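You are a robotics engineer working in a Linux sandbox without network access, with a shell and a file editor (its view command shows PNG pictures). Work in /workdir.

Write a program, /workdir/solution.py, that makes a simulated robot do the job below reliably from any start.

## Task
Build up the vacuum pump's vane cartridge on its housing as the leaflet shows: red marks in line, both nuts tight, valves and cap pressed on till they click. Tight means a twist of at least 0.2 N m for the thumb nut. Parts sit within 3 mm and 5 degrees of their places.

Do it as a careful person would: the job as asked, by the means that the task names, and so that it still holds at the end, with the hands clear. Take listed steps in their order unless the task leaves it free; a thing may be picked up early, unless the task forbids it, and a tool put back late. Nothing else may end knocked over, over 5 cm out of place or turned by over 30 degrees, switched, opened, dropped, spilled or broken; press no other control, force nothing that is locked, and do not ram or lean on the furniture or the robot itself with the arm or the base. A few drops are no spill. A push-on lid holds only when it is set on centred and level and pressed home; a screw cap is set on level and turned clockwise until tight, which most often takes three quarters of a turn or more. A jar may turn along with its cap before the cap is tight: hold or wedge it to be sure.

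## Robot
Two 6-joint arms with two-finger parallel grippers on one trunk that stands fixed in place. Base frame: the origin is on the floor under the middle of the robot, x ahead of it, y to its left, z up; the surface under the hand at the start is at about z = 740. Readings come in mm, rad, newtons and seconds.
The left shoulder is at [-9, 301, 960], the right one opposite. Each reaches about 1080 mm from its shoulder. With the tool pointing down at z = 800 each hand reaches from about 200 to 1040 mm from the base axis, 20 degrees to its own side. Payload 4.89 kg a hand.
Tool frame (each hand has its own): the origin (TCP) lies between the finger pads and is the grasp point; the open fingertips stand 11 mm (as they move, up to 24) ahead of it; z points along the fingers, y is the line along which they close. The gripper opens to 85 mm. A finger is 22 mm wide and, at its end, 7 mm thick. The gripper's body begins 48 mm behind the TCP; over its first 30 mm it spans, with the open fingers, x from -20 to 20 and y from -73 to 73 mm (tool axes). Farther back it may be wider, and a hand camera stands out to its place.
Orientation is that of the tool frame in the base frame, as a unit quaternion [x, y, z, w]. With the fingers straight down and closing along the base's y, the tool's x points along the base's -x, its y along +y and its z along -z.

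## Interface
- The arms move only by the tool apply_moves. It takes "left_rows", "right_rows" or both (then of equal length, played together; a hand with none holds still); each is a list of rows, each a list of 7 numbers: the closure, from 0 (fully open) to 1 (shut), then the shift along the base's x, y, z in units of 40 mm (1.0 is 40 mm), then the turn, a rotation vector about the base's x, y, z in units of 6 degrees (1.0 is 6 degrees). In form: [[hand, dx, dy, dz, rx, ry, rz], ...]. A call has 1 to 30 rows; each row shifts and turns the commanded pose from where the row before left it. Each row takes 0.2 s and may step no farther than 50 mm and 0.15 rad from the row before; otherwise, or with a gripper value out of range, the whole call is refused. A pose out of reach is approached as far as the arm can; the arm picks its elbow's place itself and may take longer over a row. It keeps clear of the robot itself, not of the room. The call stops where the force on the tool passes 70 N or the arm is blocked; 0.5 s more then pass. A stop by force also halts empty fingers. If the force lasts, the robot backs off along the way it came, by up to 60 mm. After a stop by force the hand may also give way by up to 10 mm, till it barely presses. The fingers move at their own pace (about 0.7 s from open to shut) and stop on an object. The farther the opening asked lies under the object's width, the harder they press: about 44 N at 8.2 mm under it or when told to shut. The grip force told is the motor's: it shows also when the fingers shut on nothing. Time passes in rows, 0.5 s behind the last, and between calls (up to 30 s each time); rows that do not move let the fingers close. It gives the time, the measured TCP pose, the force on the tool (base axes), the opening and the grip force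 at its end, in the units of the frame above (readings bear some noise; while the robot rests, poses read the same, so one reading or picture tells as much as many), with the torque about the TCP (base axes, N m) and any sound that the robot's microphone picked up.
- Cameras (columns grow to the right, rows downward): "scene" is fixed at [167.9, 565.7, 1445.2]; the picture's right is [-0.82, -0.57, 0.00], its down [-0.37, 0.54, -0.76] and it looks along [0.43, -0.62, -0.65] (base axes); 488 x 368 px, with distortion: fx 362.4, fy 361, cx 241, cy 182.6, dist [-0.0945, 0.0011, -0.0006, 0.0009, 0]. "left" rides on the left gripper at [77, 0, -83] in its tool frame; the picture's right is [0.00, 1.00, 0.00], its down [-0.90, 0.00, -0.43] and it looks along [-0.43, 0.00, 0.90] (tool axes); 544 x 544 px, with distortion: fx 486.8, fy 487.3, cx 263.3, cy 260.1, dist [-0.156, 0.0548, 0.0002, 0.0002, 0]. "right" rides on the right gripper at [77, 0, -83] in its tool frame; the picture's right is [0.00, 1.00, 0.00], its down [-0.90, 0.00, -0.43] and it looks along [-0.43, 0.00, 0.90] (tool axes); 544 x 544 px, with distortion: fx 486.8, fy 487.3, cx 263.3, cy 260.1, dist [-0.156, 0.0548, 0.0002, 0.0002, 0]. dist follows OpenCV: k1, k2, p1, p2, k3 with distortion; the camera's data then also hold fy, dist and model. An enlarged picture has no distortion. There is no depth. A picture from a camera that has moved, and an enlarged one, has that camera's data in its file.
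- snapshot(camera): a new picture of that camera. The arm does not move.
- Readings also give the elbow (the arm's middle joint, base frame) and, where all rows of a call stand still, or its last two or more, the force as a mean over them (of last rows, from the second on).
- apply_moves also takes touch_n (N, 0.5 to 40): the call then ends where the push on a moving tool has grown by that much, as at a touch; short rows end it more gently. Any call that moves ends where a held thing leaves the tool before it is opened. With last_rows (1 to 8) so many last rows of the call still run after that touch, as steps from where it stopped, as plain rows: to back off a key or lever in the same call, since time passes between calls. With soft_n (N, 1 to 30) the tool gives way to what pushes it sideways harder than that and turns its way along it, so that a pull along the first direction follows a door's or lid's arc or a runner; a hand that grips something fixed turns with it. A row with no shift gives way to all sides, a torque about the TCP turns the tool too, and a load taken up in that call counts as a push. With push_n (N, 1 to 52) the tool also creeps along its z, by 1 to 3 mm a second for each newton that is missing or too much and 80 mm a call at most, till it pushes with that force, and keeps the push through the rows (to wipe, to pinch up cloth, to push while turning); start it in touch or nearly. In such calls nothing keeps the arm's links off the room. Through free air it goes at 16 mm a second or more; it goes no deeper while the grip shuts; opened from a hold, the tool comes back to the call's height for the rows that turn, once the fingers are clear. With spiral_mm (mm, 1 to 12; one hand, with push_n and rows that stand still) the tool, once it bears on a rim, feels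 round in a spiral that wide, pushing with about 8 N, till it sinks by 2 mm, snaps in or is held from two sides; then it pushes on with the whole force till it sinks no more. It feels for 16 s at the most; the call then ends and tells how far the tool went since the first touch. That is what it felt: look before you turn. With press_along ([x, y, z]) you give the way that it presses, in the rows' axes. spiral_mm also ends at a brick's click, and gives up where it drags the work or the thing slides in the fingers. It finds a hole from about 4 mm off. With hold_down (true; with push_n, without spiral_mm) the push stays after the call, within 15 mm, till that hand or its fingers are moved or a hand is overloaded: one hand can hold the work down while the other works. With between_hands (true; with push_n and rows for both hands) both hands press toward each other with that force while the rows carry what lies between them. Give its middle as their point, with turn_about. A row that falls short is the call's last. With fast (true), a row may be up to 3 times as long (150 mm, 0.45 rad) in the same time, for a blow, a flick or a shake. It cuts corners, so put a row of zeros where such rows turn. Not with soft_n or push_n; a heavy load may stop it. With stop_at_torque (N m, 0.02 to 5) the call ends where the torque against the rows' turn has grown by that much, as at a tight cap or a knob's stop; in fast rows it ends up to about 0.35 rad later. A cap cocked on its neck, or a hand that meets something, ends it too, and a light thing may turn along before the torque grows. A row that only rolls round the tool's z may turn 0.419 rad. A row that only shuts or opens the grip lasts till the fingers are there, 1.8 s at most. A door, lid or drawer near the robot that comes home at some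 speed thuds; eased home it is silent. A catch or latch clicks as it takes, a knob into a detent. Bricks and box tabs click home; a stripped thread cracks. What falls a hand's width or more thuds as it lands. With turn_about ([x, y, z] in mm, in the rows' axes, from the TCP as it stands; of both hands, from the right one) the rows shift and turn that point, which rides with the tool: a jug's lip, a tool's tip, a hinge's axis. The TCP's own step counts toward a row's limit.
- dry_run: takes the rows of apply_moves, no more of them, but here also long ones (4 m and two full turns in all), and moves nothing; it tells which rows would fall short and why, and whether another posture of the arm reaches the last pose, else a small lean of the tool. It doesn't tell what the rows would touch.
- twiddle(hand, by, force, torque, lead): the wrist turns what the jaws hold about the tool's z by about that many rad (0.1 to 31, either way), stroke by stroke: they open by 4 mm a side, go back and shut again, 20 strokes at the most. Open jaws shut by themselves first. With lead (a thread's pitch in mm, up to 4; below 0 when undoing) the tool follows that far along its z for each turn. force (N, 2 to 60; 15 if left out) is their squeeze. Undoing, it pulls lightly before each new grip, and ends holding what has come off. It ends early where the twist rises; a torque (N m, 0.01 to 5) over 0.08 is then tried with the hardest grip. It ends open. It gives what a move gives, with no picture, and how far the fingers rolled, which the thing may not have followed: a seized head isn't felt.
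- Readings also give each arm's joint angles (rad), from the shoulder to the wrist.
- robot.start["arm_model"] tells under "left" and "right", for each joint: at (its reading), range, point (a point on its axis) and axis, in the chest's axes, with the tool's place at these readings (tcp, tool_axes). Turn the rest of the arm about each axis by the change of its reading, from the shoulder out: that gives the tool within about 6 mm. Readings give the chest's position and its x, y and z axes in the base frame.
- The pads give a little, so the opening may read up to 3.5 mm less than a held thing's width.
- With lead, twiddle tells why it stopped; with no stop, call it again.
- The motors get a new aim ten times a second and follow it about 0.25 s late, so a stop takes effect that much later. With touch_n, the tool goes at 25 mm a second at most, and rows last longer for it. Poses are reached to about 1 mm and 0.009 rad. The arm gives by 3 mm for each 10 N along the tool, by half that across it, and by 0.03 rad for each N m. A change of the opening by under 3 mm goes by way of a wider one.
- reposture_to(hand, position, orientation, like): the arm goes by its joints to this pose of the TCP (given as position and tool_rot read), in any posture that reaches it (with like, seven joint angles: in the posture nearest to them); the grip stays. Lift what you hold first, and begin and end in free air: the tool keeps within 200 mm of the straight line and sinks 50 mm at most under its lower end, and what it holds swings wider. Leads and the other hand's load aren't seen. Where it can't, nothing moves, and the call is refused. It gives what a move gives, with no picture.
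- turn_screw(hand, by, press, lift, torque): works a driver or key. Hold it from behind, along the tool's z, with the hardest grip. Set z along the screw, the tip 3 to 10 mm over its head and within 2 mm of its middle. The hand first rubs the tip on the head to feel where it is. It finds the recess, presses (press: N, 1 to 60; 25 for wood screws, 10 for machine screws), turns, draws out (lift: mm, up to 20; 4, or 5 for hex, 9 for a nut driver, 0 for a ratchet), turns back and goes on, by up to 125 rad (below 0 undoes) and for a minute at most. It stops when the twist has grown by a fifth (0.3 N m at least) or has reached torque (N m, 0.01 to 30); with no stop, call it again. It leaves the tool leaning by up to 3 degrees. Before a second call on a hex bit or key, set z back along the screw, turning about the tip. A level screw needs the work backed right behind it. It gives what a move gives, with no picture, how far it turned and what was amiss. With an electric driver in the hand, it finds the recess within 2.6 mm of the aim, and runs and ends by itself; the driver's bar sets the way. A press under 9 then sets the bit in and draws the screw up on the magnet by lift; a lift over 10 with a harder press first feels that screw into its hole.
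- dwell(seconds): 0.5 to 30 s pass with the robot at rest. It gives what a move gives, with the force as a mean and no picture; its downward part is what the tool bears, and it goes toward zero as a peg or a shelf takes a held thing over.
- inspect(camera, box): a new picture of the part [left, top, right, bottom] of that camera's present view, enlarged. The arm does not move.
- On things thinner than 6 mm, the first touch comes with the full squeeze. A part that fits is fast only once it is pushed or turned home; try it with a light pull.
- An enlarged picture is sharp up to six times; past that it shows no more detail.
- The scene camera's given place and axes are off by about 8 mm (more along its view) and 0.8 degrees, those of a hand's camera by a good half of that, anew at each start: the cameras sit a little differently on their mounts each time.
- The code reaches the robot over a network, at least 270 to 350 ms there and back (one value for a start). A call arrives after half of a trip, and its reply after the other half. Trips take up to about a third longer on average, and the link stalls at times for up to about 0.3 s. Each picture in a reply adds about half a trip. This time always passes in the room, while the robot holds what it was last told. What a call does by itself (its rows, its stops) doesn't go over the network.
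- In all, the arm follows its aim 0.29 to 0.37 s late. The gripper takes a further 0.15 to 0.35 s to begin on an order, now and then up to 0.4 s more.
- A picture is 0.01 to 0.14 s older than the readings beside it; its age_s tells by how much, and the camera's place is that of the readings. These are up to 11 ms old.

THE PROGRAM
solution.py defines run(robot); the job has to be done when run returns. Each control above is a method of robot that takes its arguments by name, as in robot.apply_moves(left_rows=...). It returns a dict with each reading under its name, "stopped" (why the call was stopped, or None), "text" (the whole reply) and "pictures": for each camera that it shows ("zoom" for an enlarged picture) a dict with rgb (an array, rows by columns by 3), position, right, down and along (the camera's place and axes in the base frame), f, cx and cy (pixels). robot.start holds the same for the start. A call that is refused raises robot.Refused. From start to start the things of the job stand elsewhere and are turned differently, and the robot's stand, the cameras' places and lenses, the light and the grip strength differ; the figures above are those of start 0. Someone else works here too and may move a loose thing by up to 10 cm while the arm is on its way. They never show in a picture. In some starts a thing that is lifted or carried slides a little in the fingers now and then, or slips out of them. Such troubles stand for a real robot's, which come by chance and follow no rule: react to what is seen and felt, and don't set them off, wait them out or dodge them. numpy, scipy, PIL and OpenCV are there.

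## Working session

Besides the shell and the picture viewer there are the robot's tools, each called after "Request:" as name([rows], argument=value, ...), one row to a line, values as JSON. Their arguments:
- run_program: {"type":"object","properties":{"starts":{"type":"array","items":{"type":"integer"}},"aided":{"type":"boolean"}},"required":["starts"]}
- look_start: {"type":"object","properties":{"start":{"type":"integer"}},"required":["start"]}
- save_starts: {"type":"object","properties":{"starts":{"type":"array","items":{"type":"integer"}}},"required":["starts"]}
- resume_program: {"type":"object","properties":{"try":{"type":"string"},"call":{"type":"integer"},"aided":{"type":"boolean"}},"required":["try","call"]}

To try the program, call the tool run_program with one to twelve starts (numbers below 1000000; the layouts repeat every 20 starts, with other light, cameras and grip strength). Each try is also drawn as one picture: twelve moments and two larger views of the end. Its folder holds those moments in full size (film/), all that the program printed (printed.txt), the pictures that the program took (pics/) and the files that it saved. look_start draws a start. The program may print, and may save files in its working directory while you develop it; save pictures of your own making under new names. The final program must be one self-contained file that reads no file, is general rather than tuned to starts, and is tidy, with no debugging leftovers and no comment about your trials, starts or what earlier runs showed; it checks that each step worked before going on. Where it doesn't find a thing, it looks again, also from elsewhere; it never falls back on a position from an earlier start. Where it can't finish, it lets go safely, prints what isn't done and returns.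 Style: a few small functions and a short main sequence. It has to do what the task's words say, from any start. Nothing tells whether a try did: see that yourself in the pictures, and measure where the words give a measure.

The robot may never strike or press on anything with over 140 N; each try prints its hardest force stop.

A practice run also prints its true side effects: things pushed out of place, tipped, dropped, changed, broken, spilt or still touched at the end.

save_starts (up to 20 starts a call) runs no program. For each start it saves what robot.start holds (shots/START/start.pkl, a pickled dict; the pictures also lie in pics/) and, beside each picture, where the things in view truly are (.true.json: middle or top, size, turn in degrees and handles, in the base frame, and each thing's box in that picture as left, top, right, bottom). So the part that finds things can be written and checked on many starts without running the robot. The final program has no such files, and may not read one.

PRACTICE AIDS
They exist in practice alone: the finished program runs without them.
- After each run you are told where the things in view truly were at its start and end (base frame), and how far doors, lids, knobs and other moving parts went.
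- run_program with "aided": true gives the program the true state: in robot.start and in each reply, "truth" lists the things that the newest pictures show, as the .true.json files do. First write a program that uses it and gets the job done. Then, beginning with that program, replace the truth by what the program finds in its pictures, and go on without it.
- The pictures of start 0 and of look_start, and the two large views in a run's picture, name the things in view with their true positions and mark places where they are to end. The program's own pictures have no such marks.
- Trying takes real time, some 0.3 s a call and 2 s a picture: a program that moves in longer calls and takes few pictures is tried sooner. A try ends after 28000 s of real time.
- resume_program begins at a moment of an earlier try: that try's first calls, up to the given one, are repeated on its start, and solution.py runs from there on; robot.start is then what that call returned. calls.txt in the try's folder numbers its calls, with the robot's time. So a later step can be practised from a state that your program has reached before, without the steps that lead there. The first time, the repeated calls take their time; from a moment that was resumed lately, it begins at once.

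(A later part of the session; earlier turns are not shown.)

```bash
cd /workdir && cat src/b_vision.py
```

```text
# ---------------------------------------------------------------- pictures

BROWNNESS = np.array([0.22, -1, 0])  # of warmth, greenness and lightness: what shade does not change


def lookup(image, pixels):
    """An image's values at rows of pixels."""
    if image.dtype == bool:
        return cv2.remap(image.view(np.uint8), np.float32(pixels), None, cv2.INTER_NEAREST)
    return cv2.remap(image, np.float32(pixels), None, cv2.INTER_LINEAR)


@lru_cache(maxsize=5)
def smoothed(view):
    return cv2.GaussianBlur(np.sqrt(view.rgb.astype(np.float32) + 2), (0, 0), 0.8)


@lru_cache(maxsize=3)
def edge_field(view):
    """The edges' direction as a doubled angle, of length near 1 on an edge."""
    dx, dy = (cv2.Sobel(smoothed(view), cv2.CV_32F, i, 1 - i, scale=1 / 8) for i in (1, 0))
    xx, yy, xy = (cv2.transform(first * second, np.ones((1, 3))) for first, second in ((dx, dx), (dy, dy), (dx, dy)))
    return np.dstack([xx - yy, 2 * xy]) / (xx + yy + 0.08)[..., None]


class View:
    """One picture of a hand camera, without distortion, placed by that camera's calibration."""

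    def __init__(self, picture, camera):
        self.camera, self.rgb = camera, picture["rgb"]
        self.given_f, self.centre = picture["f"], np.array([picture["cx"], picture["cy"]])
        if "dist" in picture:
            lens = np.array([[picture["f"], 0, picture["cx"]], [0, picture["fy"], picture["cy"]], [0, 0, 1]])
            pinhole = lens.copy()
            pinhole[1, 1] = picture["f"]
            self.rgb = cv2.undistort(self.rgb, lens, np.array(picture["dist"], float), None, pinhole)
        place = pose(*picture["position"])
        place[:3, :3] = Rotation.from_matrix(np.c_[picture["right"], picture["down"], picture["along"]]).as_matrix()
        self.given = place @ inverse(MOUNT)  # the tool's pose as the picture tells it

    @property
    def tool(self):
        return nudged(self.given, -self.camera.offset[:3] - self.given[:3, :3] @ self.camera.offset[3:])

    @property
    def pose(self):
        return self.tool @ MOUNT @ self.camera.error

    @property
    def f(self):
        return self.given_f * self.camera.scale

    def project(self, points):
        local = apply(inverse(self.pose), points)
        return local[..., :2] / local[..., 2:] * self.f + self.centre

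    def on_plane(self, pixels, z):
        place = self.pose
        rays = np.c_[(pixels - self.centre) / self.f, np.ones(len(pixels))] @ place[:3, :3].T
        return place[:3, 3] + rays * (z - place[2, 3]) / rays[:, 2:]

    def pixels_per_mm(self, point):
        return self.f / apply(inverse(self.pose), point)[2]

    def share(self, mask, points):
        """The share of these points that falls on the mask."""
        return lookup(mask, self.project(points)[None]).mean()

    @cached_property
    def clear(self):
        """The pixels that neither the border nor the open fingers cover."""
        mask = np.zeros(self.rgb.shape[:2], np.uint8)
        mask[3:-3, 3:-3] = 1
        for side in (-1, 1):
            finger = [(x, side * y, z) for x in (-15, 15) for y in (38, 65) for z in (-35, 15)]
            corners = self.project(apply(self.tool, finger)).astype(np.int32)
            cv2.fillConvexPoly(mask, cv2.convexHull(corners), 0)
        return mask > 0

    def lightness(self, pixels):
        return np.log(lookup(smoothed(self), pixels) ** 2 + 4).mean(-1)

    @cached_property
    def colours(self):
        """Masks of the parts' colours, judged against the bench's wood round about."""
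        r, g, b = cv2.split(np.log(cv2.GaussianBlur(self.rgb.astype(np.float32), (0, 0), 0.7) + 6))
        tones = np.dstack([r - b, g - (r + b) / 2, (r + g + b) / 3])  # warmth, greenness, lightness
        if self.camera.wood is None:
            seen = tones[self.clear]
            self.camera.wood = np.median(seen[seen[:, 0] > np.percentile(seen[:, 0], 40)], axis=0)
        alike = (abs(tones[..., :2] - self.camera.wood[:2]) < [0.15, 0.05]).all(axis=2) & self.clear
        wood = mean = np.median(tones[alike], axis=0) if alike.sum() > 2000 else self.camera.wood
        for limit, spread in ((0.22, 8), (0.15, 3)):
            alike = (abs(tones - wood) < [limit, 0.07, 3 * limit]).all(axis=2) & ((tones - mean) @ BROWNNESS < 0.08)
            weight = cv2.erode(np.float32(alike), np.ones((7, 7)))[..., None]
            sums = cv2.resize(np.dstack([tones * weight, weight]), (68, 68), interpolation=cv2.INTER_AREA)
            sums = cv2.GaussianBlur(sums, (0, 0), spread) + np.float32(1e-3 * np.r_[mean, 1])
            wood = cv2.resize(sums[..., :3] / sums[..., 3:], tones.shape[1::-1])
        warm, green, light = cv2.split(tones - wood)
        masks = {"green": (green > 0.15) & (warm < -0.05) & (light < 0.25),
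                 "brass": (green > 0.07) & ((warm > 0.15) | ((light > 0.25) & (warm > -0.2))),
                 "red": (green < -0.14) & (warm > -0.1), "brown": (abs((tones - wood) @ BROWNNESS - 0.14) < 0.085) & (warm > 0.1),
                 "blue": (warm < -0.7) & (green < 0.1) & (light > -1.3),
                 "steel": (warm < -0.2) & (warm > -0.75) & (abs(green) < 0.16) & (light > -1.1),
                 "black": (light < -0.5) & (abs(green) < 0.14) & (warm < 0.2) & (warm > -0.75),
                 "wood": (abs(warm) < 0.18) & (abs(green) < 0.07) & (light > -0.55)}
        masks = {name: mask & self.clear for name, mask in masks.items()}
        wide = cv2.morphologyEx(masks["wood"].astype(np.uint8), cv2.MORPH_OPEN, np.ones((5, 5)))
        _, labels, stats, _ = cv2.connectedComponentsWithStats(wide)
        masks["wood"] = (wide > 0) & (stats[labels, cv2.CC_STAT_AREA] > 3000)
        return masks


MOUNT = pose(77, 0, -83, pitch=-25.5) @ pose(yaw=90)


class Camera:
    """What is learnt about a hand camera: its true mount and focal length, and the wood's colour."""

    def __init__(self):
        self.error, self.scale, self.wood = np.eye(4), 1.0, None
        self.offset = np.zeros(6)  # of the pictures' places from the readings: in base axes, in tool axes
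        self.sums = 0.1 * np.eye(6, 7)

    def view(self, picture, tool):
        """Take in a picture; each one adds to a least-squares fit of the offset."""
        view = View(picture, self)
        rows = np.c_[np.eye(3), tool[:3, :3], (view.given - tool)[:3, 3]]
        self.sums += rows[:, :6].T @ rows
        self.offset = np.linalg.solve(self.sums[:, :6], self.sums[:, 6])
        return view


# ---------------------------------------------------------------- fitting edge models

def showing(edges, eye):
    """Which samples show from the eye, or from each of several eyes."""
    first, second, crease = (eye @ edges[:, k].T > (edges[:, 0] * edges[:, k]).sum(1) for k in (2, 3, 4))
    return (first ^ second) | crease


def measure(view, edges, reach):
    """Look across each showing sample for the picture's edge.

    Gives the points, how their pixels move across the edge as they move, the edges' distances
    in pixels and their weights."""
    place = view.pose
    edges = edges[showing(edges, place[:3, 3])]
    pixels = view.project(edges[:, 0])
    along = view.project(edges[:, 0] + 0.1 * edges[:, 1]) - pixels
    along /= np.linalg.norm(along, axis=1, keepdims=True)
    across = along[:, ::-1] * [-1, 1]
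    steps = np.arange(-np.ceil(reach) - 1, np.ceil(reach) + 1.1, 0.5)
    profile = sum(lookup(smoothed(view), (pixels + k * along)[:, None] + across[:, None] * steps[:, None])
                  for k in (-1.2, 0, 1.2)) / 3
    slope, steps = np.linalg.norm(profile[:, 2:] - profile[:, :-2], axis=2), steps[1:-1]
    peaks = (slope[:, 1:-1] >= slope[:, :-2]) & (slope[:, 1:-1] >= slope[:, 2:])
    best = (peaks * np.sqrt(slope[:, 1:-1]) * np.exp(-(steps[1:-1] / reach) ** 2)).argmax(1)
    rows = np.arange(len(best))
    before, peak, after = (slope[rows, best + k] for k in range(3))
    gaps = steps[best + 1] + np.clip(0.25 * (before - after) / np.minimum(before - 2 * peak + after, -1e-6), -1, 1)
    inside = ((pixels > reach + 2) & (pixels < len(view.rgb) - reach - 3)).all(1)
    weights = np.clip((peak - 0.1) / 0.3, 0, 1) * peaks[rows, best] * inside
    depth = (edges[:, 0] - place[:3, 3]) @ place[:3, 2]
    gradient = np.c_[across * view.f, -(across * (pixels - view.centre)).sum(1)] @ place[:3, :3].T
    return edges[:, 0], gradient / depth[:, None], gaps, weights


def solve(jacobian, gaps, weights, sigmas, done, spread):
    """A robust least-squares step; sigmas say how far each value may go from its first guess."""
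    free = np.flatnonzero(sigmas)
    jacobian, stiffness, step = jacobian[:, free], np.asarray(sigmas, float)[free] ** -2, np.zeros(len(sigmas))
    for k in (3, 2, 1.5, 1, 1, 1):
        weighted = jacobian.T * (weights / (1 + ((gaps - jacobian @ step[free]) / (k * spread)) ** 2) ** 2)
        step[free] = np.linalg.solve(weighted @ jacobian + np.diag(stiffness), weighted @ gaps - stiffness * done[free])
    return step


def motion_jacobian(points, gradient, frame):
    """How the samples' pixels move with a shift along, and a turn about, the frame's axes."""
    return np.c_[gradient @ frame[:3, :3], np.radians(np.cross(points - frame[:3, 3], gradient)) @ frame[:3, :3]]


def fit(views, kind, guess, sigmas, reach, axes=np.eye(4), pivot=(0, 0, 0)):
    """Fit a part's pose to pictures; its score is the share of the model that lies on edges."""
    found, done, frame = guess, np.zeros(6), axes.copy()
    scale = views[0].pixels_per_mm(guess[:3, 3])
    near = max(1.0, 0.25 * scale)
    for pixels in np.geomspace(max(reach * scale, 2 * near), 2 * near, 5):
        frame[:3, 3] = apply(found, pivot)
        points, gradient, gaps, weights = map(
            np.concatenate, zip(*[measure(view, moved(kind.edges, found), pixels) for view in views]))
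        step = solve(motion_jacobian(points, gradient, frame), gaps, weights, sigmas, done, 0.4 * pixels)
        done += step
        found = nudged(frame, frame[:3, :3] @ step[:3], frame[:3, :3] @ step[3:]) @ inverse(frame) @ found
    hits = [weights * np.exp(-(gaps / near) ** 2)
            for _, _, gaps, weights in (measure(view, moved(kind.edges, found), 2 * near) for view in views)]
    return Part(kind, found, np.concatenate(hits).mean())


def matches(view, field, edges, spots, turns):
    """How well a model's edges run along the picture's when it stands at each of some spots.

    It is turned the same way at all of them, or in its own way at each."""
    place = view.pose
    shown = showing(edges, ((place[:3, 3] - spots)[:, None] @ turns)[:, 0])
    edges, shown = edges[shown.any(0)], shown[:, shown.any(0)]
    points, tangents = (np.float32(place[:3, :3].T @ turns) @ np.float32(edges[:, k].T) for k in (0, 1))
    x, y, z = (points + np.float32(apply(inverse(place), spots))[..., None]).swapaxes(0, 1)
    x, y = x / z, y / z
    dx, dy = tangents[:, 0] - x * tangents[:, 2], tangents[:, 1] - y * tangents[:, 2]
    seen = lookup(field, np.dstack([v * float(view.f) + float(centre) for v, centre in zip((x, y), view.centre)]))
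    match = (seen[..., 0] * (dy * dy - dx * dx) - seen[..., 1] * 2 * dx * dy) / (dx * dx + dy * dy + 1e-9)
    return (match * shown).sum(1) / shown.sum(1)


def blurred_edges(view, point, blur):
    """A picture's edge field, blurred by so many mm at a point."""
    return cv2.GaussianBlur(edge_field(view), (0, 0), max(0.6, blur * view.pixels_per_mm(point)))


def scan(view, edges, spots, yaws, step):
    """Try a model at all spots and yaws; gives each spot's best score and yaw."""
    field = blurred_edges(view, spots.mean(0), 0.4 * step)
    scores = [np.concatenate([matches(view, field, edges, some, pose(yaw=yaw)[None, :3, :3])
                              for some in np.array_split(spots, len(spots) // 1000 + 1)]) for yaw in yaws]
    return np.max(scores, axis=0), np.asarray(yaws)[np.argmax(scores, axis=0)]


def guesses(view, kind, mask, z, limit):
    """The likeliest poses of a kind that stands at height z with its top on the mask."""
    a, b, r, height = kind.size
    step = np.clip(b / 7, 0.8, 3.5)
    scale = view.pixels_per_mm(view.on_plane(view.centre[None], z)[0])
    window, stride = int(max(3, 2 * b * scale)), max(1, int(step * scale))
    rows, columns = np.nonzero(cv2.blur(np.float32(mask), (window, window))[::stride, ::stride] > 0.27)
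    if not 0 < len(rows) < 30000:
        return []
    spots = view.on_plane(np.c_[columns, rows] * stride, z + height) - height * UP
    edges, yaws = kind.edges, np.arange(0, 180, 12.0 if a < 20 else 4.0)
    if r == b:
        edges, yaws = prism(a, b, r, 0, height, 28), [0.0]
    elif b > 20:
        edges, yaws = rim(a, b, r, height, 36), np.arange(0, 180, 6.0)
    scores, yaws = scan(view, edges, spots, yaws, step)
    found = []
    while len(found) < limit and scores.max() > 0.22:
        best = scores.argmax()
        found.append(pose(*spots[best], yaw=yaws[best]))
        scores[np.linalg.norm(spots - spots[best], axis=1) < max(b, 4)] = 0
    return found


def settle_guess(view, kind, guess):
    """Fit a kind that stands flat near a rough pose, trying each way round that it may stand."""
    starts = [guess]
    if kind.period == 360:
        starts.append(guess @ pose(yaw=180))
    elif kind.period and kind.size[2] == kind.size[1]:
        centre = fit([view], kind, guess, (3, 3, 0, 0, 0, 0), 2).pose[:3, 3]
        starts = [pose(*centre, yaw=scan(view, kind.edges, centre[None], np.arange(0, 180, 4.0), 1)[1][0])]
    sigmas = (3, 3, 0, 0, 0, 10 if kind.period else 0)
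    reach = np.clip(kind.size[1] / 8, 1.2, 3)
    return max((fit([view], kind, start, sigmas, reach) for start in starts), key=lambda part: part.score)


def identify(view, family, guess):
    """Which of a family of look-alikes fits best where the first one was guessed."""
    top = view.project(apply(guess, family[0].height * UP))[None]
    starts = [view.on_plane(top, guess[2, 3] + kind.height)[0] - kind.height * UP for kind in family]
    return max((settle_guess(view, kind, pose(*start, yaw=heading(guess))) for kind, start in zip(family, starts)),
               key=lambda part: part.score)


def fringe(view, part, margin):
    """Pixels at a margin in mm round a part's silhouette, one for each direction."""
    pixels = view.project(np.vstack([surround(part, 0, z, 64) for z in (0, part.size[3])]))
    directions = outline(1, 1, 1, 24)[1][:, :2]
    reach = pixels @ directions.T
    scale = view.pixels_per_mm(part.pose[:3, 3])
    weights = np.exp((reach - reach.max(0)) / (0.3 * scale))
    return ((weights / weights.sum(0)).T @ pixels + directions * margin * scale)[None]


def looks_right(view, part):
    """Whether a part is in full view, of its own colour and stands out from what is round it."""
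    kind, colour = part.kind, view.colours[part.kind.colour]
    face = surround(part, -min(2.0, kind.size[1] * 0.6), kind.height - 0.5)
    if view.share(view.clear, surround(part, 0, kind.height)) < 0.85 or view.share(colour, face) < 0.5:
        return False
    if kind.colour == "steel":
        return True
    inside, outside = fringe(view, part, -1.2), fringe(view, part, 2.5)
    if lookup(colour, inside).mean() < (0.75 if kind.period else 0.5):
        return False
    if kind.colour == "black":
        contrast = view.lightness(outside) - view.lightness(inside)
        return np.percentile(contrast, 15 if kind.period else 45) > 0.15
    return lookup(colour, outside).mean() < 0.4


def silhouettes(view, solids, floor, grow):
    mask = np.zeros(view.rgb.shape[:2], np.uint8)
    for solid in solids:
        count = int(24 + solid.size[0])
        points = np.vstack([surround(solid, grow, z, count) for z in (0, solid.size[3] + grow)])
        points[:, 2] = np.maximum(points[:, 2], floor)
        points = points[apply(inverse(view.pose), points)[:, 2] > 20]
        if len(points):
            cv2.fillConvexPoly(mask, cv2.convexHull(np.int32(view.project(points).round())), 1)
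    return mask > 0


def detect(view, family, z, free, limit=5):
    """All parts of a family of look-alikes that stand at height z on the free pixels."""
    mask = view.colours[family[0].colour] & free
    found = [identify(view, family, guess) for guess in guesses(view, family[0], mask, z, limit)]
    return strongest([part for part in found if part.score > 0.42 and looks_right(view, part)
                      and view.share(free, np.vstack([surround(part, -1, z) for z in (1, part.size[3])])) > 0.6])


def strongest(parts):
    kept = []
    for part in sorted(parts, key=lambda part: -part.score):
        if not any(overlap(part, other) and not stacked(part, other) for other in kept):
            kept.append(part)
    return kept


def refind(view, kind, guess, radius, turn=0.0):
    """Find a part again that stands within some way of a guess."""
    step = np.clip(kind.size[1] / 12, 0.7, 1.5)
    span = np.arange(-radius, radius + step, step)
    shifts = np.array([(x, y, 0) for x in span for y in span])
    edges = np.vstack([kind.edges, kind.all_round]) @ guess[:3, :3].T
    scores, yaws = scan(view, edges, guess[:3, 3] + shifts, np.arange(-turn, turn + 1, 2.0), step)
    best = np.argmax(scores - 0.08 * np.linalg.norm(shifts, axis=1) / radius)
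    return fit([view], kind, nudged(guess, shifts[best], yaws[best] * UP), (3, 3, 0, 0, 0, 5 * bool(kind.period)), 1.5 * step)


def find_over(view, kind, seat, height):
    """Find a part by its top, at its seat or up to some height over it; a pin must show its shaft too."""
    depth = 9 if kind is DOWEL else 3
    spots = seat[:3, 3] + np.outer(np.arange(-1, height, 0.5), UP)
    scores, _ = scan(view, kind.above(kind.height - depth).edges, spots, [heading(seat)], 1)
    seated, proud = (fit([view], kind.above(kind.height - depth - up * (kind is DOWEL)), nudged(seat, up * UP),
                         (0.6, 0.6, 2, 0, 0, 2 if kind.period else 0), 1.3)
                     for up in (0, spots[scores.argmax(), 2] - seat[2, 3]))
    return proud if proud.score > seated.score + 0.1 else seated


def shows(view, part, seat, expected=False):
    """Whether a part's place on the stack has the look of that part; less will do where it is expected."""
    kind = part.kind
    if kind.name == DOWEL.name:  # it has the cover's colour, but hides the dark of its hole
        hole, cover = (np.median(view.lightness(view.project(surround(Part(kind, seat), margin, z))[None]))
                       for margin, z in ((-1.9, 75), (3, 73.8)))
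        say("hole", hole - cover)
        return hole > cover - (1.05 if expected else 0.9)
    if kind.name == SHORT_VANE.name:  # it shows in its dark slot only by the still darker lines along its sides
        across = np.array([[(x, y, kind.height) for y in np.linspace(-6, 6, 49)] for x in np.linspace(-2, 2, 9)])
        light = view.lightness(view.project(apply(part.pose, across)))
        near, far = np.median(light[:, :8]), np.median(light[:, -8:])
        say("slot", float(np.median(light.min(1)) - max(near, far)), float(near - far))
        return abs(near - far) < 0.2 and np.median(light.min(1)) < max(near, far) - (1.15 if expected else 1.35)
    face = surround(part, -min(2.0, kind.size[1] * 0.6), kind.height - 0.3)
    return kind.colour == "steel" or view.share(view.colours[kind.colour], face) > 0.25


def skin(kind, margin):
    """Points at a margin from the sides of a kind's body, in the kind's frame."""
    body = Part(kind, np.eye(4)).body
    heights = np.linspace(1, body.size[3] - 1, int(body.size[3] / 8) + 2)
    return np.vstack([surround(body, margin - body.size[0] / 2 * (z < body.kind.neck), z, 8) for z in heights])


def resting(kind, tries, ground):
    """Origins and turns of a kind that is let down on the ground at rows of x, y, yaw, pitch and roll."""
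    turns = Rotation.from_euler("ZYX", tries[:, 2:], degrees=True).as_matrix()
    origins = tries[:, :3] * [1, 1, 0] - turns[..., 2] * kind.height / 2
    points = skin(kind, 0) @ turns.swapaxes(1, 2) + origins[:, None]
    origins[:, 2] += (ground(points) - points[..., 2]).max(1)
    return origins, turns


def evolve(views, evidence, kind, spot, radius, ground):
    """Likely poses near a spot of a kind that may lean, from a search that narrows round by round."""
    chance, length, tilts = np.random.default_rng(0), max(kind.size[0], kind.height / 2, 12), np.array([1, not kind.round])
    count = int(500 * length)
    tries = np.c_[spot[:2] + chance.uniform(-radius, radius, (count, 2)), chance.uniform(0, 360, count),
                  chance.normal(0, 20, (count, 2)) * tilts * (chance.random((count, 1)) < 0.7)]
    for spread in np.geomspace(3, 0.3, 12):
        origins, turns = resting(kind, tries, ground)
        inside = skin(kind, -1.3) @ turns.swapaxes(1, 2) + origins[:, None]
        scores = np.mean([lookup(signs, view.project(inside)).mean(1) for view, signs in zip(views, evidence)], axis=0)
        best = np.argsort(-scores)[:count // 4]
        scores = 0.15 * spread * scores[best] - 0.001 * np.hypot(*tries[best, 3:].T) + np.mean(
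            [matches(view, blurred_edges(view, spot, 0.4 * spread), kind.all_round, origins[best], turns[best])
             for view in views], axis=0)
        best = best[np.argsort(-scores)[:50]]
        steps = chance.normal(0, spread, (550, 5)) * np.r_[0.6, 0.6, 50 / length, tilts * 70 / length]
        way = np.radians(np.tile(tries[best, 2], 11))
        steps[:, :2] += np.c_[np.cos(way), np.sin(way)] * chance.normal(0, spread * (kind.size[0] // 12), (550, 1))
        if spread < 1.4:
            yield pose(*origins[best[0]], *tries[best[0], 2:])
        tries = np.vstack([tries[best], np.tile(tries[best], (11, 1)) + steps])
        tries[:, 3:] = tries[:, 3:].clip(-48, 48)


def polish(views, kind, guess, ground):
    """A kind fitted to several pictures, leaning and level, each with how many edges it accounts for."""
    shape, free = replace(kind, edges=kind.all_round), (3 * (not kind.round or not kind.righted), 3, 3)
    part = fit(views, shape, guess, (1, 1, 1, *free), 1, guess, kind.height / 2 * UP)
    level = pose(*part.middle[:2], ground(part.middle[None, None])[0, 0], heading(part.pose))
    for place, trust in ((part.pose, 0.85), (fit(views, shape, level, (1, 1, 0, 0, 0, 3), 1).pose, 1)):
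        scores = np.array([fit([view], shape, place, (0.3, 0.3, 0.3, 0, 0, 0), 0.7).score for view in views])
        counts = [showing(shape.edges, apply(inverse(place), view.pose[:3, 3])).sum() for view in views]
        yield Part(kind, place, np.sort(scores)[-2:].mean()), (trust * scores - 0.3) @ counts


def find_fallen(views, evidence, kind, spot, radius, ground):
    """A part near a spot, or its look-alike, in whichever posture accounts for the most edges."""
    postures = [each for kind in (kind, *[COLLAR] * (kind is SHORT_VANE)) for each in (kind, *FALLEN.get(kind, []))]
    found = [entry for each in postures for guess in evolve(views, evidence, each, spot, radius, ground)
             for entry in polish(views, each, guess, ground)]
    say("postures", [(round(gain), round(float(p.score), 2), round(leaning(p.pose))) for p, gain in [max(found[k:k + 16], key=lambda e: e[1]) for k in range(0, len(found), 16)]])
    part, gain = max(found, key=lambda entry: entry[1])
    inside = apply(part.pose, skin(part.kind, -1.3))
    coloured = max(view.share(view.colours[kind.colour], inside) for view in views)
    unknown = max(view.share(signs > 0, inside) for view, signs in zip(views, evidence))
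    say("colour", [round(float(view.share(view.colours[kind.colour], inside)), 2) for view in views], unknown)
    if part.kind is kind and kind.size[0] > 15 and not part.tilted:
        part = settle_guess(views[len(views) // 2], kind, part.pose)
    possible = gain > 20 and coloured > 0.35 and (part.kind is not DOWEL or part.tilted)
    return replace(part, score=(part.score + 0.25 * unknown - 0.05) * possible)


def housings(view, bench):
    """What may be the housing: a steel plate of its pattern on a dark flange."""
    found = []
    dark = view.colours["black"] | view.colours["blue"]
    wide = cv2.morphologyEx(np.uint8(dark), cv2.MORPH_OPEN, np.ones((5, 5)))
    near = cv2.distanceTransform(1 - wide, cv2.DIST_L2, 3) < 40
    for guess in guesses(view, HOUSING, view.colours["steel"] & near, bench + HOUSING_HEIGHT, 4):
        part = max((fit([view], HOUSING, guess @ pose(yaw=yaw), (4, 4, 8, 0, 0, 10), 4) for yaw in (0, 180)),
                   key=lambda part: part.score)
        part.score *= view.share(dark, surround(part, 10, FLANGE_HEIGHT - HOUSING_HEIGHT)) ** 0.5
        found.append(part)
    return found


def calibrate(views, housing):
    """Fit one camera's mount and focal length, and the housing's pose, to views of the housing."""
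    camera, done = views[0].camera, np.zeros(11)
    sigmas = np.array([15, 15, 25, 1.5, 1.5, 1.5, 0.6, 30, 30, 30, 10])

    def sighted(view, depth):
        camera.error, camera.scale = pose(z=depth), 1.0
        return fit([view], HOUSING, refind(view, HOUSING, housing, 24, 2).pose, (5, 5, 8, 1, 1, 2), 3)

    depth = max((0, -12, 12, -24, 24), key=lambda depth: sighted(views[1], depth).score)
    seen = [sighted(view, depth).pose for view in views]
    for reach in (12, 8, 5, 4, 3, 3):
        blocks = []
        for view, own in zip(views, seen):
            points, gradient, gaps, weights = measure(view, moved(HOUSING.edges, own), reach)
            gaps += (gradient * (points - apply(housing @ inverse(own), points))).sum(1)
            depth = apply(inverse(view.pose), points)[:, 2]
            zoom = -0.01 * depth * (gradient @ view.pose[:3, 2])
            body = motion_jacobian(points, gradient, pose(*housing[:3, 3]))[:, [0, 1, 2, 5]]
            blocks.append((np.c_[-motion_jacobian(points, gradient, view.pose), zoom, body], gaps, weights))
        jacobian, gaps, weights = map(np.concatenate, zip(*blocks))
        step = solve(jacobian, gaps, weights * 0.2, sigmas, done, 0.35 * reach)
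        done += step
        camera.error = camera.error @ nudged(np.eye(4), step[:3], step[3:6])
        camera.scale *= 1 + step[6] / 100
        housing = nudged(housing, step[7:10], step[10] * UP)
        seen = [housing] * len(views)
    return fit(views, HOUSING, housing, np.zeros(6), 0)
```

```bash
cd /workdir && cat dev/lg.sh dev/log.sh; sh dev/lg.sh 023 218 8 10 170 | head -90
```

```text
#!/bin/sh
# dev/lg.sh RUN START FROMSTEP TOSTEP [width]: compact log by steps
awk "/== step $3 /{f=1} /== step $4 /{f=0} f" runs/$1_start$2/printed.txt | grep -v "colour\|postures\| rotor \[" | sed -e 's/array//g; s/np.float64//g; s/  */ /g; s/ T:\[\]//' | awk '{k=$0; sub(/^c[0-9]+ [0-9]+s /,"",k); sub(/\[v[0-9]+\].*/,"",k); gsub(/ \[\] *$/,"",k); gsub(/ *$/,"",k); if (k!=last) print; last=k}' | cut -c1-${5:-170}
#!/bin/sh
# dev/log.sh RUN START FROMCALL TOCALL : compact log, repeated search lines folded
awk -v a=$3 -v b=$4 '{ if ($1 ~ /^c[0-9]+$/) n=substr($1,2)+0; if (n>=a && n<=b) { if ($3=="search") { k=$0; sub(/^c[0-9]+ [0-9]+s /,"",k); sub(/\[v[0-9]+\].*/,"",k); if (k==last) next; last=k } else last=""; print } }' runs/$1_start$2/printed.txt | sed -e 's/array//g; s/np.float64//g; s/  */ /g' | cut -c1-${5:-210}
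c211 455s == step 8 short vane 
c217 468s examined short vane [ 681.93 -119.15 759.69] 8 15.60 [ 682.12 -118.94 759.69] 0 0.74 [e217]
c217 468s plan (6.25, 1.95, 0.5, 15.6) [ 682.12 -118.94 751.89] 116.88 right plain ((0.0), (-120.0)) 
c219 481s look short vane 15.60 right [ 682.12 -118.94 751.89] [-0.29 0.05 0. ] 0.68 [v19]
c223 491s gripped 6.80 free 60 room 1.37 grip [-7.33 -0. 33.01] 12 25.41 slip [-0.31 0.07 -0.61] 
the fingers missed the short vane
c223 491s recover [ 665.1 -117.4 781.8] 6.80 
c227 498s check short vane False [0.2 0.17 0.13] -0.03 0.65 [v20]
c227 498s slot -0.95 -0.01 
c227 498s slot -0.94 -0.01 
c229 501s search short vane [((6.25, 1.95, 0.5, 15.6), ([ 516., -194., 740.]), 0.6)] [] [v21]
c230 501s search short vane [((7.8, 1.95, 0.5, 12.5), ([ 682., -122., 752.]), 0.65), ((6.25, 1.95, 0.5, 15.6), ([ 516., -194., 740.]), 0.6)] [v22]
c236 515s examined short vane [ 681.83 -121.77 758.14] 8 12.50 [ 680.36 -121.57 758.14] 0 0.74 [e236]
c236 515s plan (7.8, 1.95, 0.5, 12.5) [ 680.36 -121.57 751.89] -21.84 right None None 
c236 515s drag short vane [ 680.36 -121.57 751.89] [ 667.71 -123.62 790.34] [-44.71 5.09 0. ] 
c240 536s dragged [-43.71 4.82 -24.44] 
c243 545s search short vane [((6.25, 1.95, 0.5, 15.6), ([ 517., -194., 740.]), 0.65)] [[779.0, -183.0, 745.0]] [v23]
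c250 559s examined short vane [ 779.53 -182.95 744.89] 11.12 10 [ 780.25 -183.01 744.89] 0 1.11 [e250]
c252 566s search short vane [((6.25, 1.95, 0.5, 15.6), ([ 517., -194., 740.]), 0.65)] [] [v24]
c255 571s search short vane [((6.25, 1.95, 0.5, 15.6), ([ 517., -194., 740.]), 0.62)] [[712.0, -180.0, 745.0]] [v26]
c257 571s search short vane [((6.25, 1.95, 0.5, 15.6), ([ 517., -194., 740.]), 0.62)] [v27]
c266 590s search short vane [((6.25, 1.95, 0.5, 15.6), ([ 517., -194., 740.]), 0.62)] [[663.0, 333.0, 745.0]] [v32]
c270 597s search short vane [((6.25, 1.95, 0.5, 15.6), ([ 517., -194., 740.]), 0.62)] [] [v33]
c273 602s search short vane [((6.25, 1.95, 0.5, 15.6), ([ 517., -194., 740.]), 0.62)] [[742.0, -179.0, 745.0]] [v35]
c275 602s search short vane [((6.25, 1.95, 0.5, 15.6), ([ 517., -194., 740.]), 0.62)] [v36]
c281 617s search short vane [((6.25, 1.95, 0.5, 15.6), ([ 516., -194., 740.]), 0.88)] [[778.0, -183.0, 745.0]] [v40]
c288 631s examined short vane [ 778.99 -182.82 744.89] 11.12 10 [ 780.45 -183.11 744.89] 0 1.10 [e288]
c290 639s search short vane [((6.25, 1.95, 0.5, 15.6), ([ 515., -195., 740.]), 0.5)] [[568.0, -267.0, 745.0], [516.0, -194.0, 745.0], [848.0, -323.0, 745.0]] [v41]
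c299 654s examined short vane [ 569.13 -266.22 744.89] 11.12 10 [ 569. -266. 744.89] 0 1.12 [e299]
c305 672s examined short vane [ 516.76 -193.59 744.89] 11.12 15.60 [ 517.21 -193.72 747.69] 0 0.98 [e305]
c311 689s examined short vane [ 846.74 -320.63 744.89] 11.12 16 [ 847.68 -311.86 746.13] 18 0.00 [e311]
c313 698s search short vane [((6.25, 1.95, 0.5, 15.6), ([ 517., -194., 740.]), 0.98)] [] [v42]
c318 704s search short vane [((6.25, 1.95, 0.5, 15.6), ([ 517., -194., 740.]), 0.98), ((6.25, 1.95, 0.5, 15.6), ([ 854., -322., 740.]), 0.71)] [] [v45]
c324 717s examined short vane [ 517.21 -193.72 747.69] 8 15.60 [ 517.09 -193.56 747.69] 0 0.98 [e324]
c324 717s plan (6.25, 1.95, 0.5, 15.6) [ 517.09 -193.56 739.89] 173.02 right plain direct 
c326 725s look short vane 15.60 right [ 517.09 -193.56 739.89] [ 0.08 -0.15 0. ] 0.81 [v46]
c330 732s gripped 3.80 free 0 room 6.00 grip [-4. -0. 31.11] 0 16.90 slip [-0.44 -0.25 -0.79] 
c334 742s off by [ 0.31 -0.4 -0.31] [0.08 0.08 0.07] 
c335 744s lowered -0.67 
c339 751s check short vane True [0.18 0.13 2.18] -0.05 0.76 [v47]
c339 751s slot -2.18 -0.03 
c339 751s slot -2.19 -0.02 
c339 751s == step 9 short vane 
c345 765s examined short vane [ 853.95 -322.42 747.69] 8 16 [ 847.72 -313.21 746.5 ] 18 0.00 [e345]
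the short vane is no longer there
c345 765s recover [ 759.6 -344.1 906.1] 85.20 
c349 774s search short vane [] [[857.0, -322.0, 745.0], [722.0, -390.0, 745.0]] [v48]
c352 774s search short vane [] [v49]
c354 779s search short vane [] [[417.0, -246.0, 745.0]] [v50]
c357 784s search short vane [] [] [v51]
c359 791s search short vane [] [[568.0, -265.0, 745.0]] [v52]
c366 803s examined short vane [ 568.95 -265.6 744.89] 11.12 10 [ 569.29 -266.14 744.89] 0 1.13 [e366]
c368 810s search short vane [] [] [v53]
c369 810s search short vane [] [v54]
c371 815s search short vane [] [[747.0, -179.0, 745.0]] [v55]
c373 815s search short vane [((7.8, 1.95, 0.5, 12.5), ([ 679., -122., 752.]), 0.6)] [v56]
c379 832s examined short vane [ 679.09 -121.85 758.14] 8 15.60 [ 679.34 -118.96 759.39] 26 0.73 [e379]
c379 832s plan (6.25, 1.95, 0.5, 15.6) [ 677.25 -121.69 752.39] 138.43 right None None 
c379 832s drag short vane [ 677.25 -121.69 752.39] [ 668.2 -117.02 792.34] [-44.71 5.09 0. ] 
c383 875s dragged [-41.4 4.92 -26.64] 
c386 880s search short vane [] [] [v57]
c387 880s search short vane [] [v58]
c389 884s search short vane [] [] [v59]
c390 884s search short vane [] [v60]
c392 890s search short vane [] [[711.0, -180.0, 745.0]] [v61]
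c394 890s search short vane [((7.8, 6.25, 0.5, 3.9), ([ 676., -119., 752.]), 0.65)] [v62]
c400 907s examined short vane [ 676.45 -118.79 753.84] 8 3.90 [ 676.52 -118.81 753.84] 0 0.84 [e400]
c400 907s plan (7.8, 6.25, 0.5, 3.9) [ 676.52 -118.81 751.89] 32.56 right None None 
c400 907s drag short vane [ 676.52 -118.81 751.89] [ 666.18 -118.77 781.74] [-44.71 5.09 0. ] 
c404 930s dragged [-41.98 5.67 -16.04] 
c407 934s search short vane [] [[662.0, -119.0, 745.0]] [v63]
c414 948s examined short vane [ 662.27 -118.77 744.89] 11.12 15.60 [ 665.37 -117.34 747.94] 45 1.04 [e414]
c420 966s examined short vane [ 665.37 -117.34 747.94] 8 3.90 [ 665.4 -117.2 748.08] 53 1.01 [e420]
c420 966s plan (7.8, 6.25, 0.5, 3.9) [ 666.95 -117.14 746.9 ] 21.61 right None None 
c420 966s drag short vane [ 666.95 -117.14 746.9 ] [ 657.36 -114.46 773.18] [-44.71 5.09 0. ] 
c425 988s dragged [-43.26 4.86 -9.18] 
c428 992s search short vane [] [[569.0, -266.0, 745.0], [662.0, -119.0, 745.0]] [v64]
c436 1007s examined short vane [ 569.31 -265.91 744.89] 11.12 10 [ 569.14 -266.21 744.89] 0 1.13 [e436]
c442 1025s examined short vane [ 662.03 -118.41 744.89] 11.12 3.90 [ 665.28 -117.51 747.88] 53 1.00 [e442]
c448 1042s examined short vane [ 665.28 -117.51 747.88] 8 3.90 [ 665.56 -117.38 747.7 ] 53 1.04 [e448]
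c448 1042s plan (7.8, 6.25, 0.5, 3.9) [ 667.11 -117.3 746.53] -158.56 right None None 
c448 1042s drag short vane [ 667.11 -117.3 746.53] [ 657.52 -114.63 772.8 ] [-44.71 5.09 0. ] 
c454 1066s dragged [-42.82 5.23 -9. ] 
c457 1070s search short vane [] [] [v65]
c458 1070s search short vane [] [v66]
c460 1074s search short vane [((6.25, 1.95, 0.5, 15.6), ([ 775., -183., 740.]), 0.57)] [[779.0, -184.0, 745.0]] [v67]
c466 1087s examined short vane [ 774.8 -183.22 747.69] 8 10 [ 780.12 -182.96 744.89] 0 1.10 [e466]
the short vane is no longer there
c466 1087s recover [ 759.4 -206.4 906. ] 84.80 
c470 1097s search short vane [] [[715.0, -180.0, 745.0]] [v68]
```

```bash
cd /workdir && sh dev/lg.sh 023 218 8 11 170 | sed -n 91,170p; ls runs/023_start218 | head -80 | tr '\n' ' '; cat dev/t_exam.py; cat dev/mont.py
```

```text
c472 1097s search short vane [] [v69]
c474 1102s search short vane [] [] [v70]
c475 1102s search short vane [] [v71]
c477 1107s search short vane [] [[705.0, -179.0, 745.0]] [v72]
c479 1107s search short vane [] [v73]
c481 1115s search short vane [] [] [v74]
c482 1115s search short vane [] [v75]
c485 1121s search short vane [((6.25, 1.95, 0.5, 15.6), ([ 776., -181., 740.]), 0.6)] [[779.0, -184.0, 745.0]] [v77]
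c491 1134s examined short vane [ 775.54 -180.95 747.69] 8 10 [ 780.3 -183.15 744.89] 0 1.10 [e491]
the short vane is no longer there
c491 1134s recover [ 759.6 -203. 906.8] 84.70 
c495 1144s search short vane [] [[713.0, -180.0, 745.0]] [v78]
c497 1144s search short vane [] [v79]
c499 1149s search short vane [] [] [v80]
c500 1149s search short vane [] [v81]
c502 1154s search short vane [] [[704.0, -179.0, 745.0]] [v82]
c504 1154s search short vane [] [v83]
c506 1162s search short vane [] [] [v84]
c507 1162s search short vane [] [v85]
c510 1168s search short vane [] [] [v87]
c511 1168s search short vane [] [v88]
c513 1173s search short vane [] [[745.0, -179.0, 745.0]] [v89]
c515 1173s search short vane [] [v90]
c517 1181s search short vane [] [] [v91]
c518 1181s search short vane [] [v92]
c519 1181s search short vane [((7.8, 6.25, 0.5, 3.9), ([ 678., -153., 752.]), 0.65)] [v93]
c525 1195s examined short vane [ 677.94 -153.15 753.84] 8 3.90 [ 682.65 -167.1 758.84] 0 0.00 [e525]
the short vane is no longer there
c525 1195s recover [ 678.5 -174.7 907.5] 85.10 
c529 1204s search short vane [] [] [v94]
c532 1207s search short vane [] [v96]
c534 1212s search short vane [] [[707.0, -179.0, 745.0]] [v97]
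c536 1212s search short vane [] [v98]
c538 1220s search short vane [] [] [v99]
c539 1220s search short vane [] [v100]
c542 1226s search short vane [] [] [v102]
c543 1226s search short vane [] [v103]
c545 1231s search short vane [] [[746.0, -179.0, 745.0]] [v104]
c547 1231s search short vane [] [v105]
c549 1239s search short vane [] [] [v106]
c550 1239s search short vane [] [v107]
c553 1246s search short vane [] [] [v109]
c554 1246s search short vane [] [v110]
c556 1251s search short vane [] [[847.0, -322.0, 745.0]] [v111]
c563 1265s examined short vane [ 847. -320.62 744.89] 11.12 16 [ 847.96 -311.73 745.76] 18 0.00 [e563]
c565 1274s search short vane [] [] [v112]
c568 1277s search short vane [] [v114]
c570 1280s search short vane [] [[860.0, -323.0, 745.0]] [v115]
c572 1280s search short vane [] [v116]
c574 1285s search short vane [] [] [v117]
c577 1289s search short vane [] [v119]
c580 1295s search short vane [] [] [v121]
c581 1295s search short vane [((7.8, 1.95, 0.5, 12.5), ([715., -95., 830.]), 0.69)] [v122]
c587 1310s examined short vane [715.48 -95.34 836.14] 8 12.50 [716.24 -95.83 836.14] 0 0.53 [e587]
the short vane is no longer there
c587 1310s recover [ 715.9 -117.6 954.8] 84.80 
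c591 1320s check short vane False [-0.59 0.22 0.09] 0.32 0.73 [v123]
c591 1320s slot -0.96 -0.03 
c591 1320s slot -0.92 -0.03 
c593 1323s search short vane [] [] [v124]
c594 1323s search short vane [] [v125]
c596 1326s search short vane [] [] [v126]
c597 1326s search short vane [] [v127]
c599 1332s search short vane [] [[706.0, -179.0, 745.0]] [v128]
c601 1332s search short vane [] [v129]
c603 1340s search short vane [] [] [v130]
c604 1340s search short vane [] [v131]
c607 1346s search short vane [] [] [v133]
c608 1346s search short vane [] [v134]
c610 1351s search short vane [] [[745.0, -179.0, 745.0]] [v135]
c612 1351s search short vane [] [v136]
c614 1359s search short vane [] [] [v137]
c615 1359s search short vane [] [v138]
c618 1365s search short vane [] [] [v140]
c619 1365s search short vane [] [v141]
c621 1371s search short vane [] [] [v142]
c626 1378s search short vane [] [v145]
c628 1382s search short vane [] [] [v146]
c629 1382s search short vane [] [v147]
c631 1386s search short vane [] [] [v148]
cal1.pkl cal2.pkl calls.txt e0055.pkl e0187.pkl e0197.pkl e0217.pkl e0236.pkl e0250.pkl e0288.pkl e0299.pkl e0305.pkl e0311.pkl e0324.pkl e0345.pkl e0366.pkl e0379.pkl e0400.pkl e0414.pkl e0420.pkl e0436.pkl e0442.pkl e0448.pkl e0466.pkl e0491.pkl e0525.pkl e0563.pkl e0587.pkl e0697.pkl e0703.pkl e0717.pkl e0729.pkl e0735.pkl e0751.pkl e0769.pkl e0806.pkl e0817.pkl e0851.pkl e0865.pkl e0880.pkl e0915.pkl film film.png pics printed.txt solution.py state_0048.pkl state_0075.pkl state_0094.pkl state_0112.pkl state_0128.pkl state_0144.pkl state_0161.pkl state_0176.pkl state_0211.pkl state_0339.pkl v001.jpg v001.pkl v002.jpg v002.pkl v003.jpg v003.pkl v004.jpg v004.pkl v005.jpg v005.pkl v006.jpg v006.pkl v007.jpg v007.pkl v008.jpg v008.pkl v009.jpg v009.pkl v010.jpg v010.pkl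 v011.jpg v011.pkl v012.jpg v012.pkl exec(open('/workdir/dev/lib.py').read())
import re as _re
def load_exam(f):
    e=pickle.load(open(f,'rb')); d=f.rsplit('/',1)[0]
    j=load_job(sorted(glob.glob(d+'/state_*.pkl'))[0])
    vars(j.bench).update({k:_unpack(v) for k,v in e['bench'].items()})
    part=j.bench.parts[e['index']] if e['index'] is not None else _unpack(e['part'])
    views=[]
    for pic,err,sc,off,wood in e['views']:
        c=Camera(); c.error,c.scale,c.offset,c.wood=err,sc,np.r_[off,0,0,0][:6],wood; views.append(View(pic,c))
    return j,part,e['radius'],_unpack(e['seen']),e['truth'],views
def near_truth(truth,p):
    ts=[t for t in truth or [] if np.linalg.norm(np.array(t['centre'])-p)<30 and not any(w in t['name'] for w in ('rack','housing','leaflet','pump'))]
    return sorted(ts,key=lambda t:np.linalg.norm(np.array(t['centre'])-p))
if __name__=='__main__':
  for f in sorted(glob.glob('/workdir/runs/'+sys.argv[1]+'/e*.pkl')):
    if len(sys.argv)>2 and not _re.search(sys.argv[2],f): continue
    j,part,radius,seen,truth,views=load_exam(f)
    if len(sys.argv)>4 and sys.argv[4] not in part.kind.name: continue
    if 'redo' in sys.argv: seen=j.bench.make_out(views,part.kind.upright,part.middle,radius,part)
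    ts=near_truth(truth,seen.middle); t=ts[0] if ts else None
    body=seen.body; tilt=np.degrees(np.arccos(np.clip(body.pose[2,2],-1,1)))
    print(f.split('/')[-2][-3:],f[-8:-4],f'{seen.kind.name[:10]:10}',len(views),f'{seen.score:.2f} h{seen.kind.height:4.1f} lean{leaning(seen.pose):3.0f} axis{tilt:4.0f}',seen.middle.round(),'|',t and (t['name'][:12],t.get('tilt'),(seen.middle-t['centre']).round(1)),flush=True)
import sys,glob,cv2,numpy as np
def mont(ims,cols=3,size=None,out='/tmp/a.png',labels=None):
    size=size or ims[0].shape[1]
    rows=(len(ims)+cols-1)//cols
    W=np.zeros((rows*size,cols*size,3),np.uint8)
    for i,im in enumerate(ims):
        k=size/max(im.shape[:2]); im=cv2.resize(im,None,fx=k,fy=k,interpolation=cv2.INTER_AREA)[:size,:size].copy()
        if labels: cv2.putText(im,str(labels[i]),(3,14),0,.45,(0,255,255),1)
        W[(i//cols)*size:(i//cols)*size+im.shape[0],(i%cols)*size:(i%cols)*size+im.shape[1]]=im
    cv2.imwrite(out,W)
if __name__=='__main__':
    cols,size=int(sys.argv[1]),int(sys.argv[2])
    f=sys.argv[3:]
    mont([cv2.imread(x) for x in f],cols,size,labels=[x.split('/')[-1][:-4] for x in f])
```

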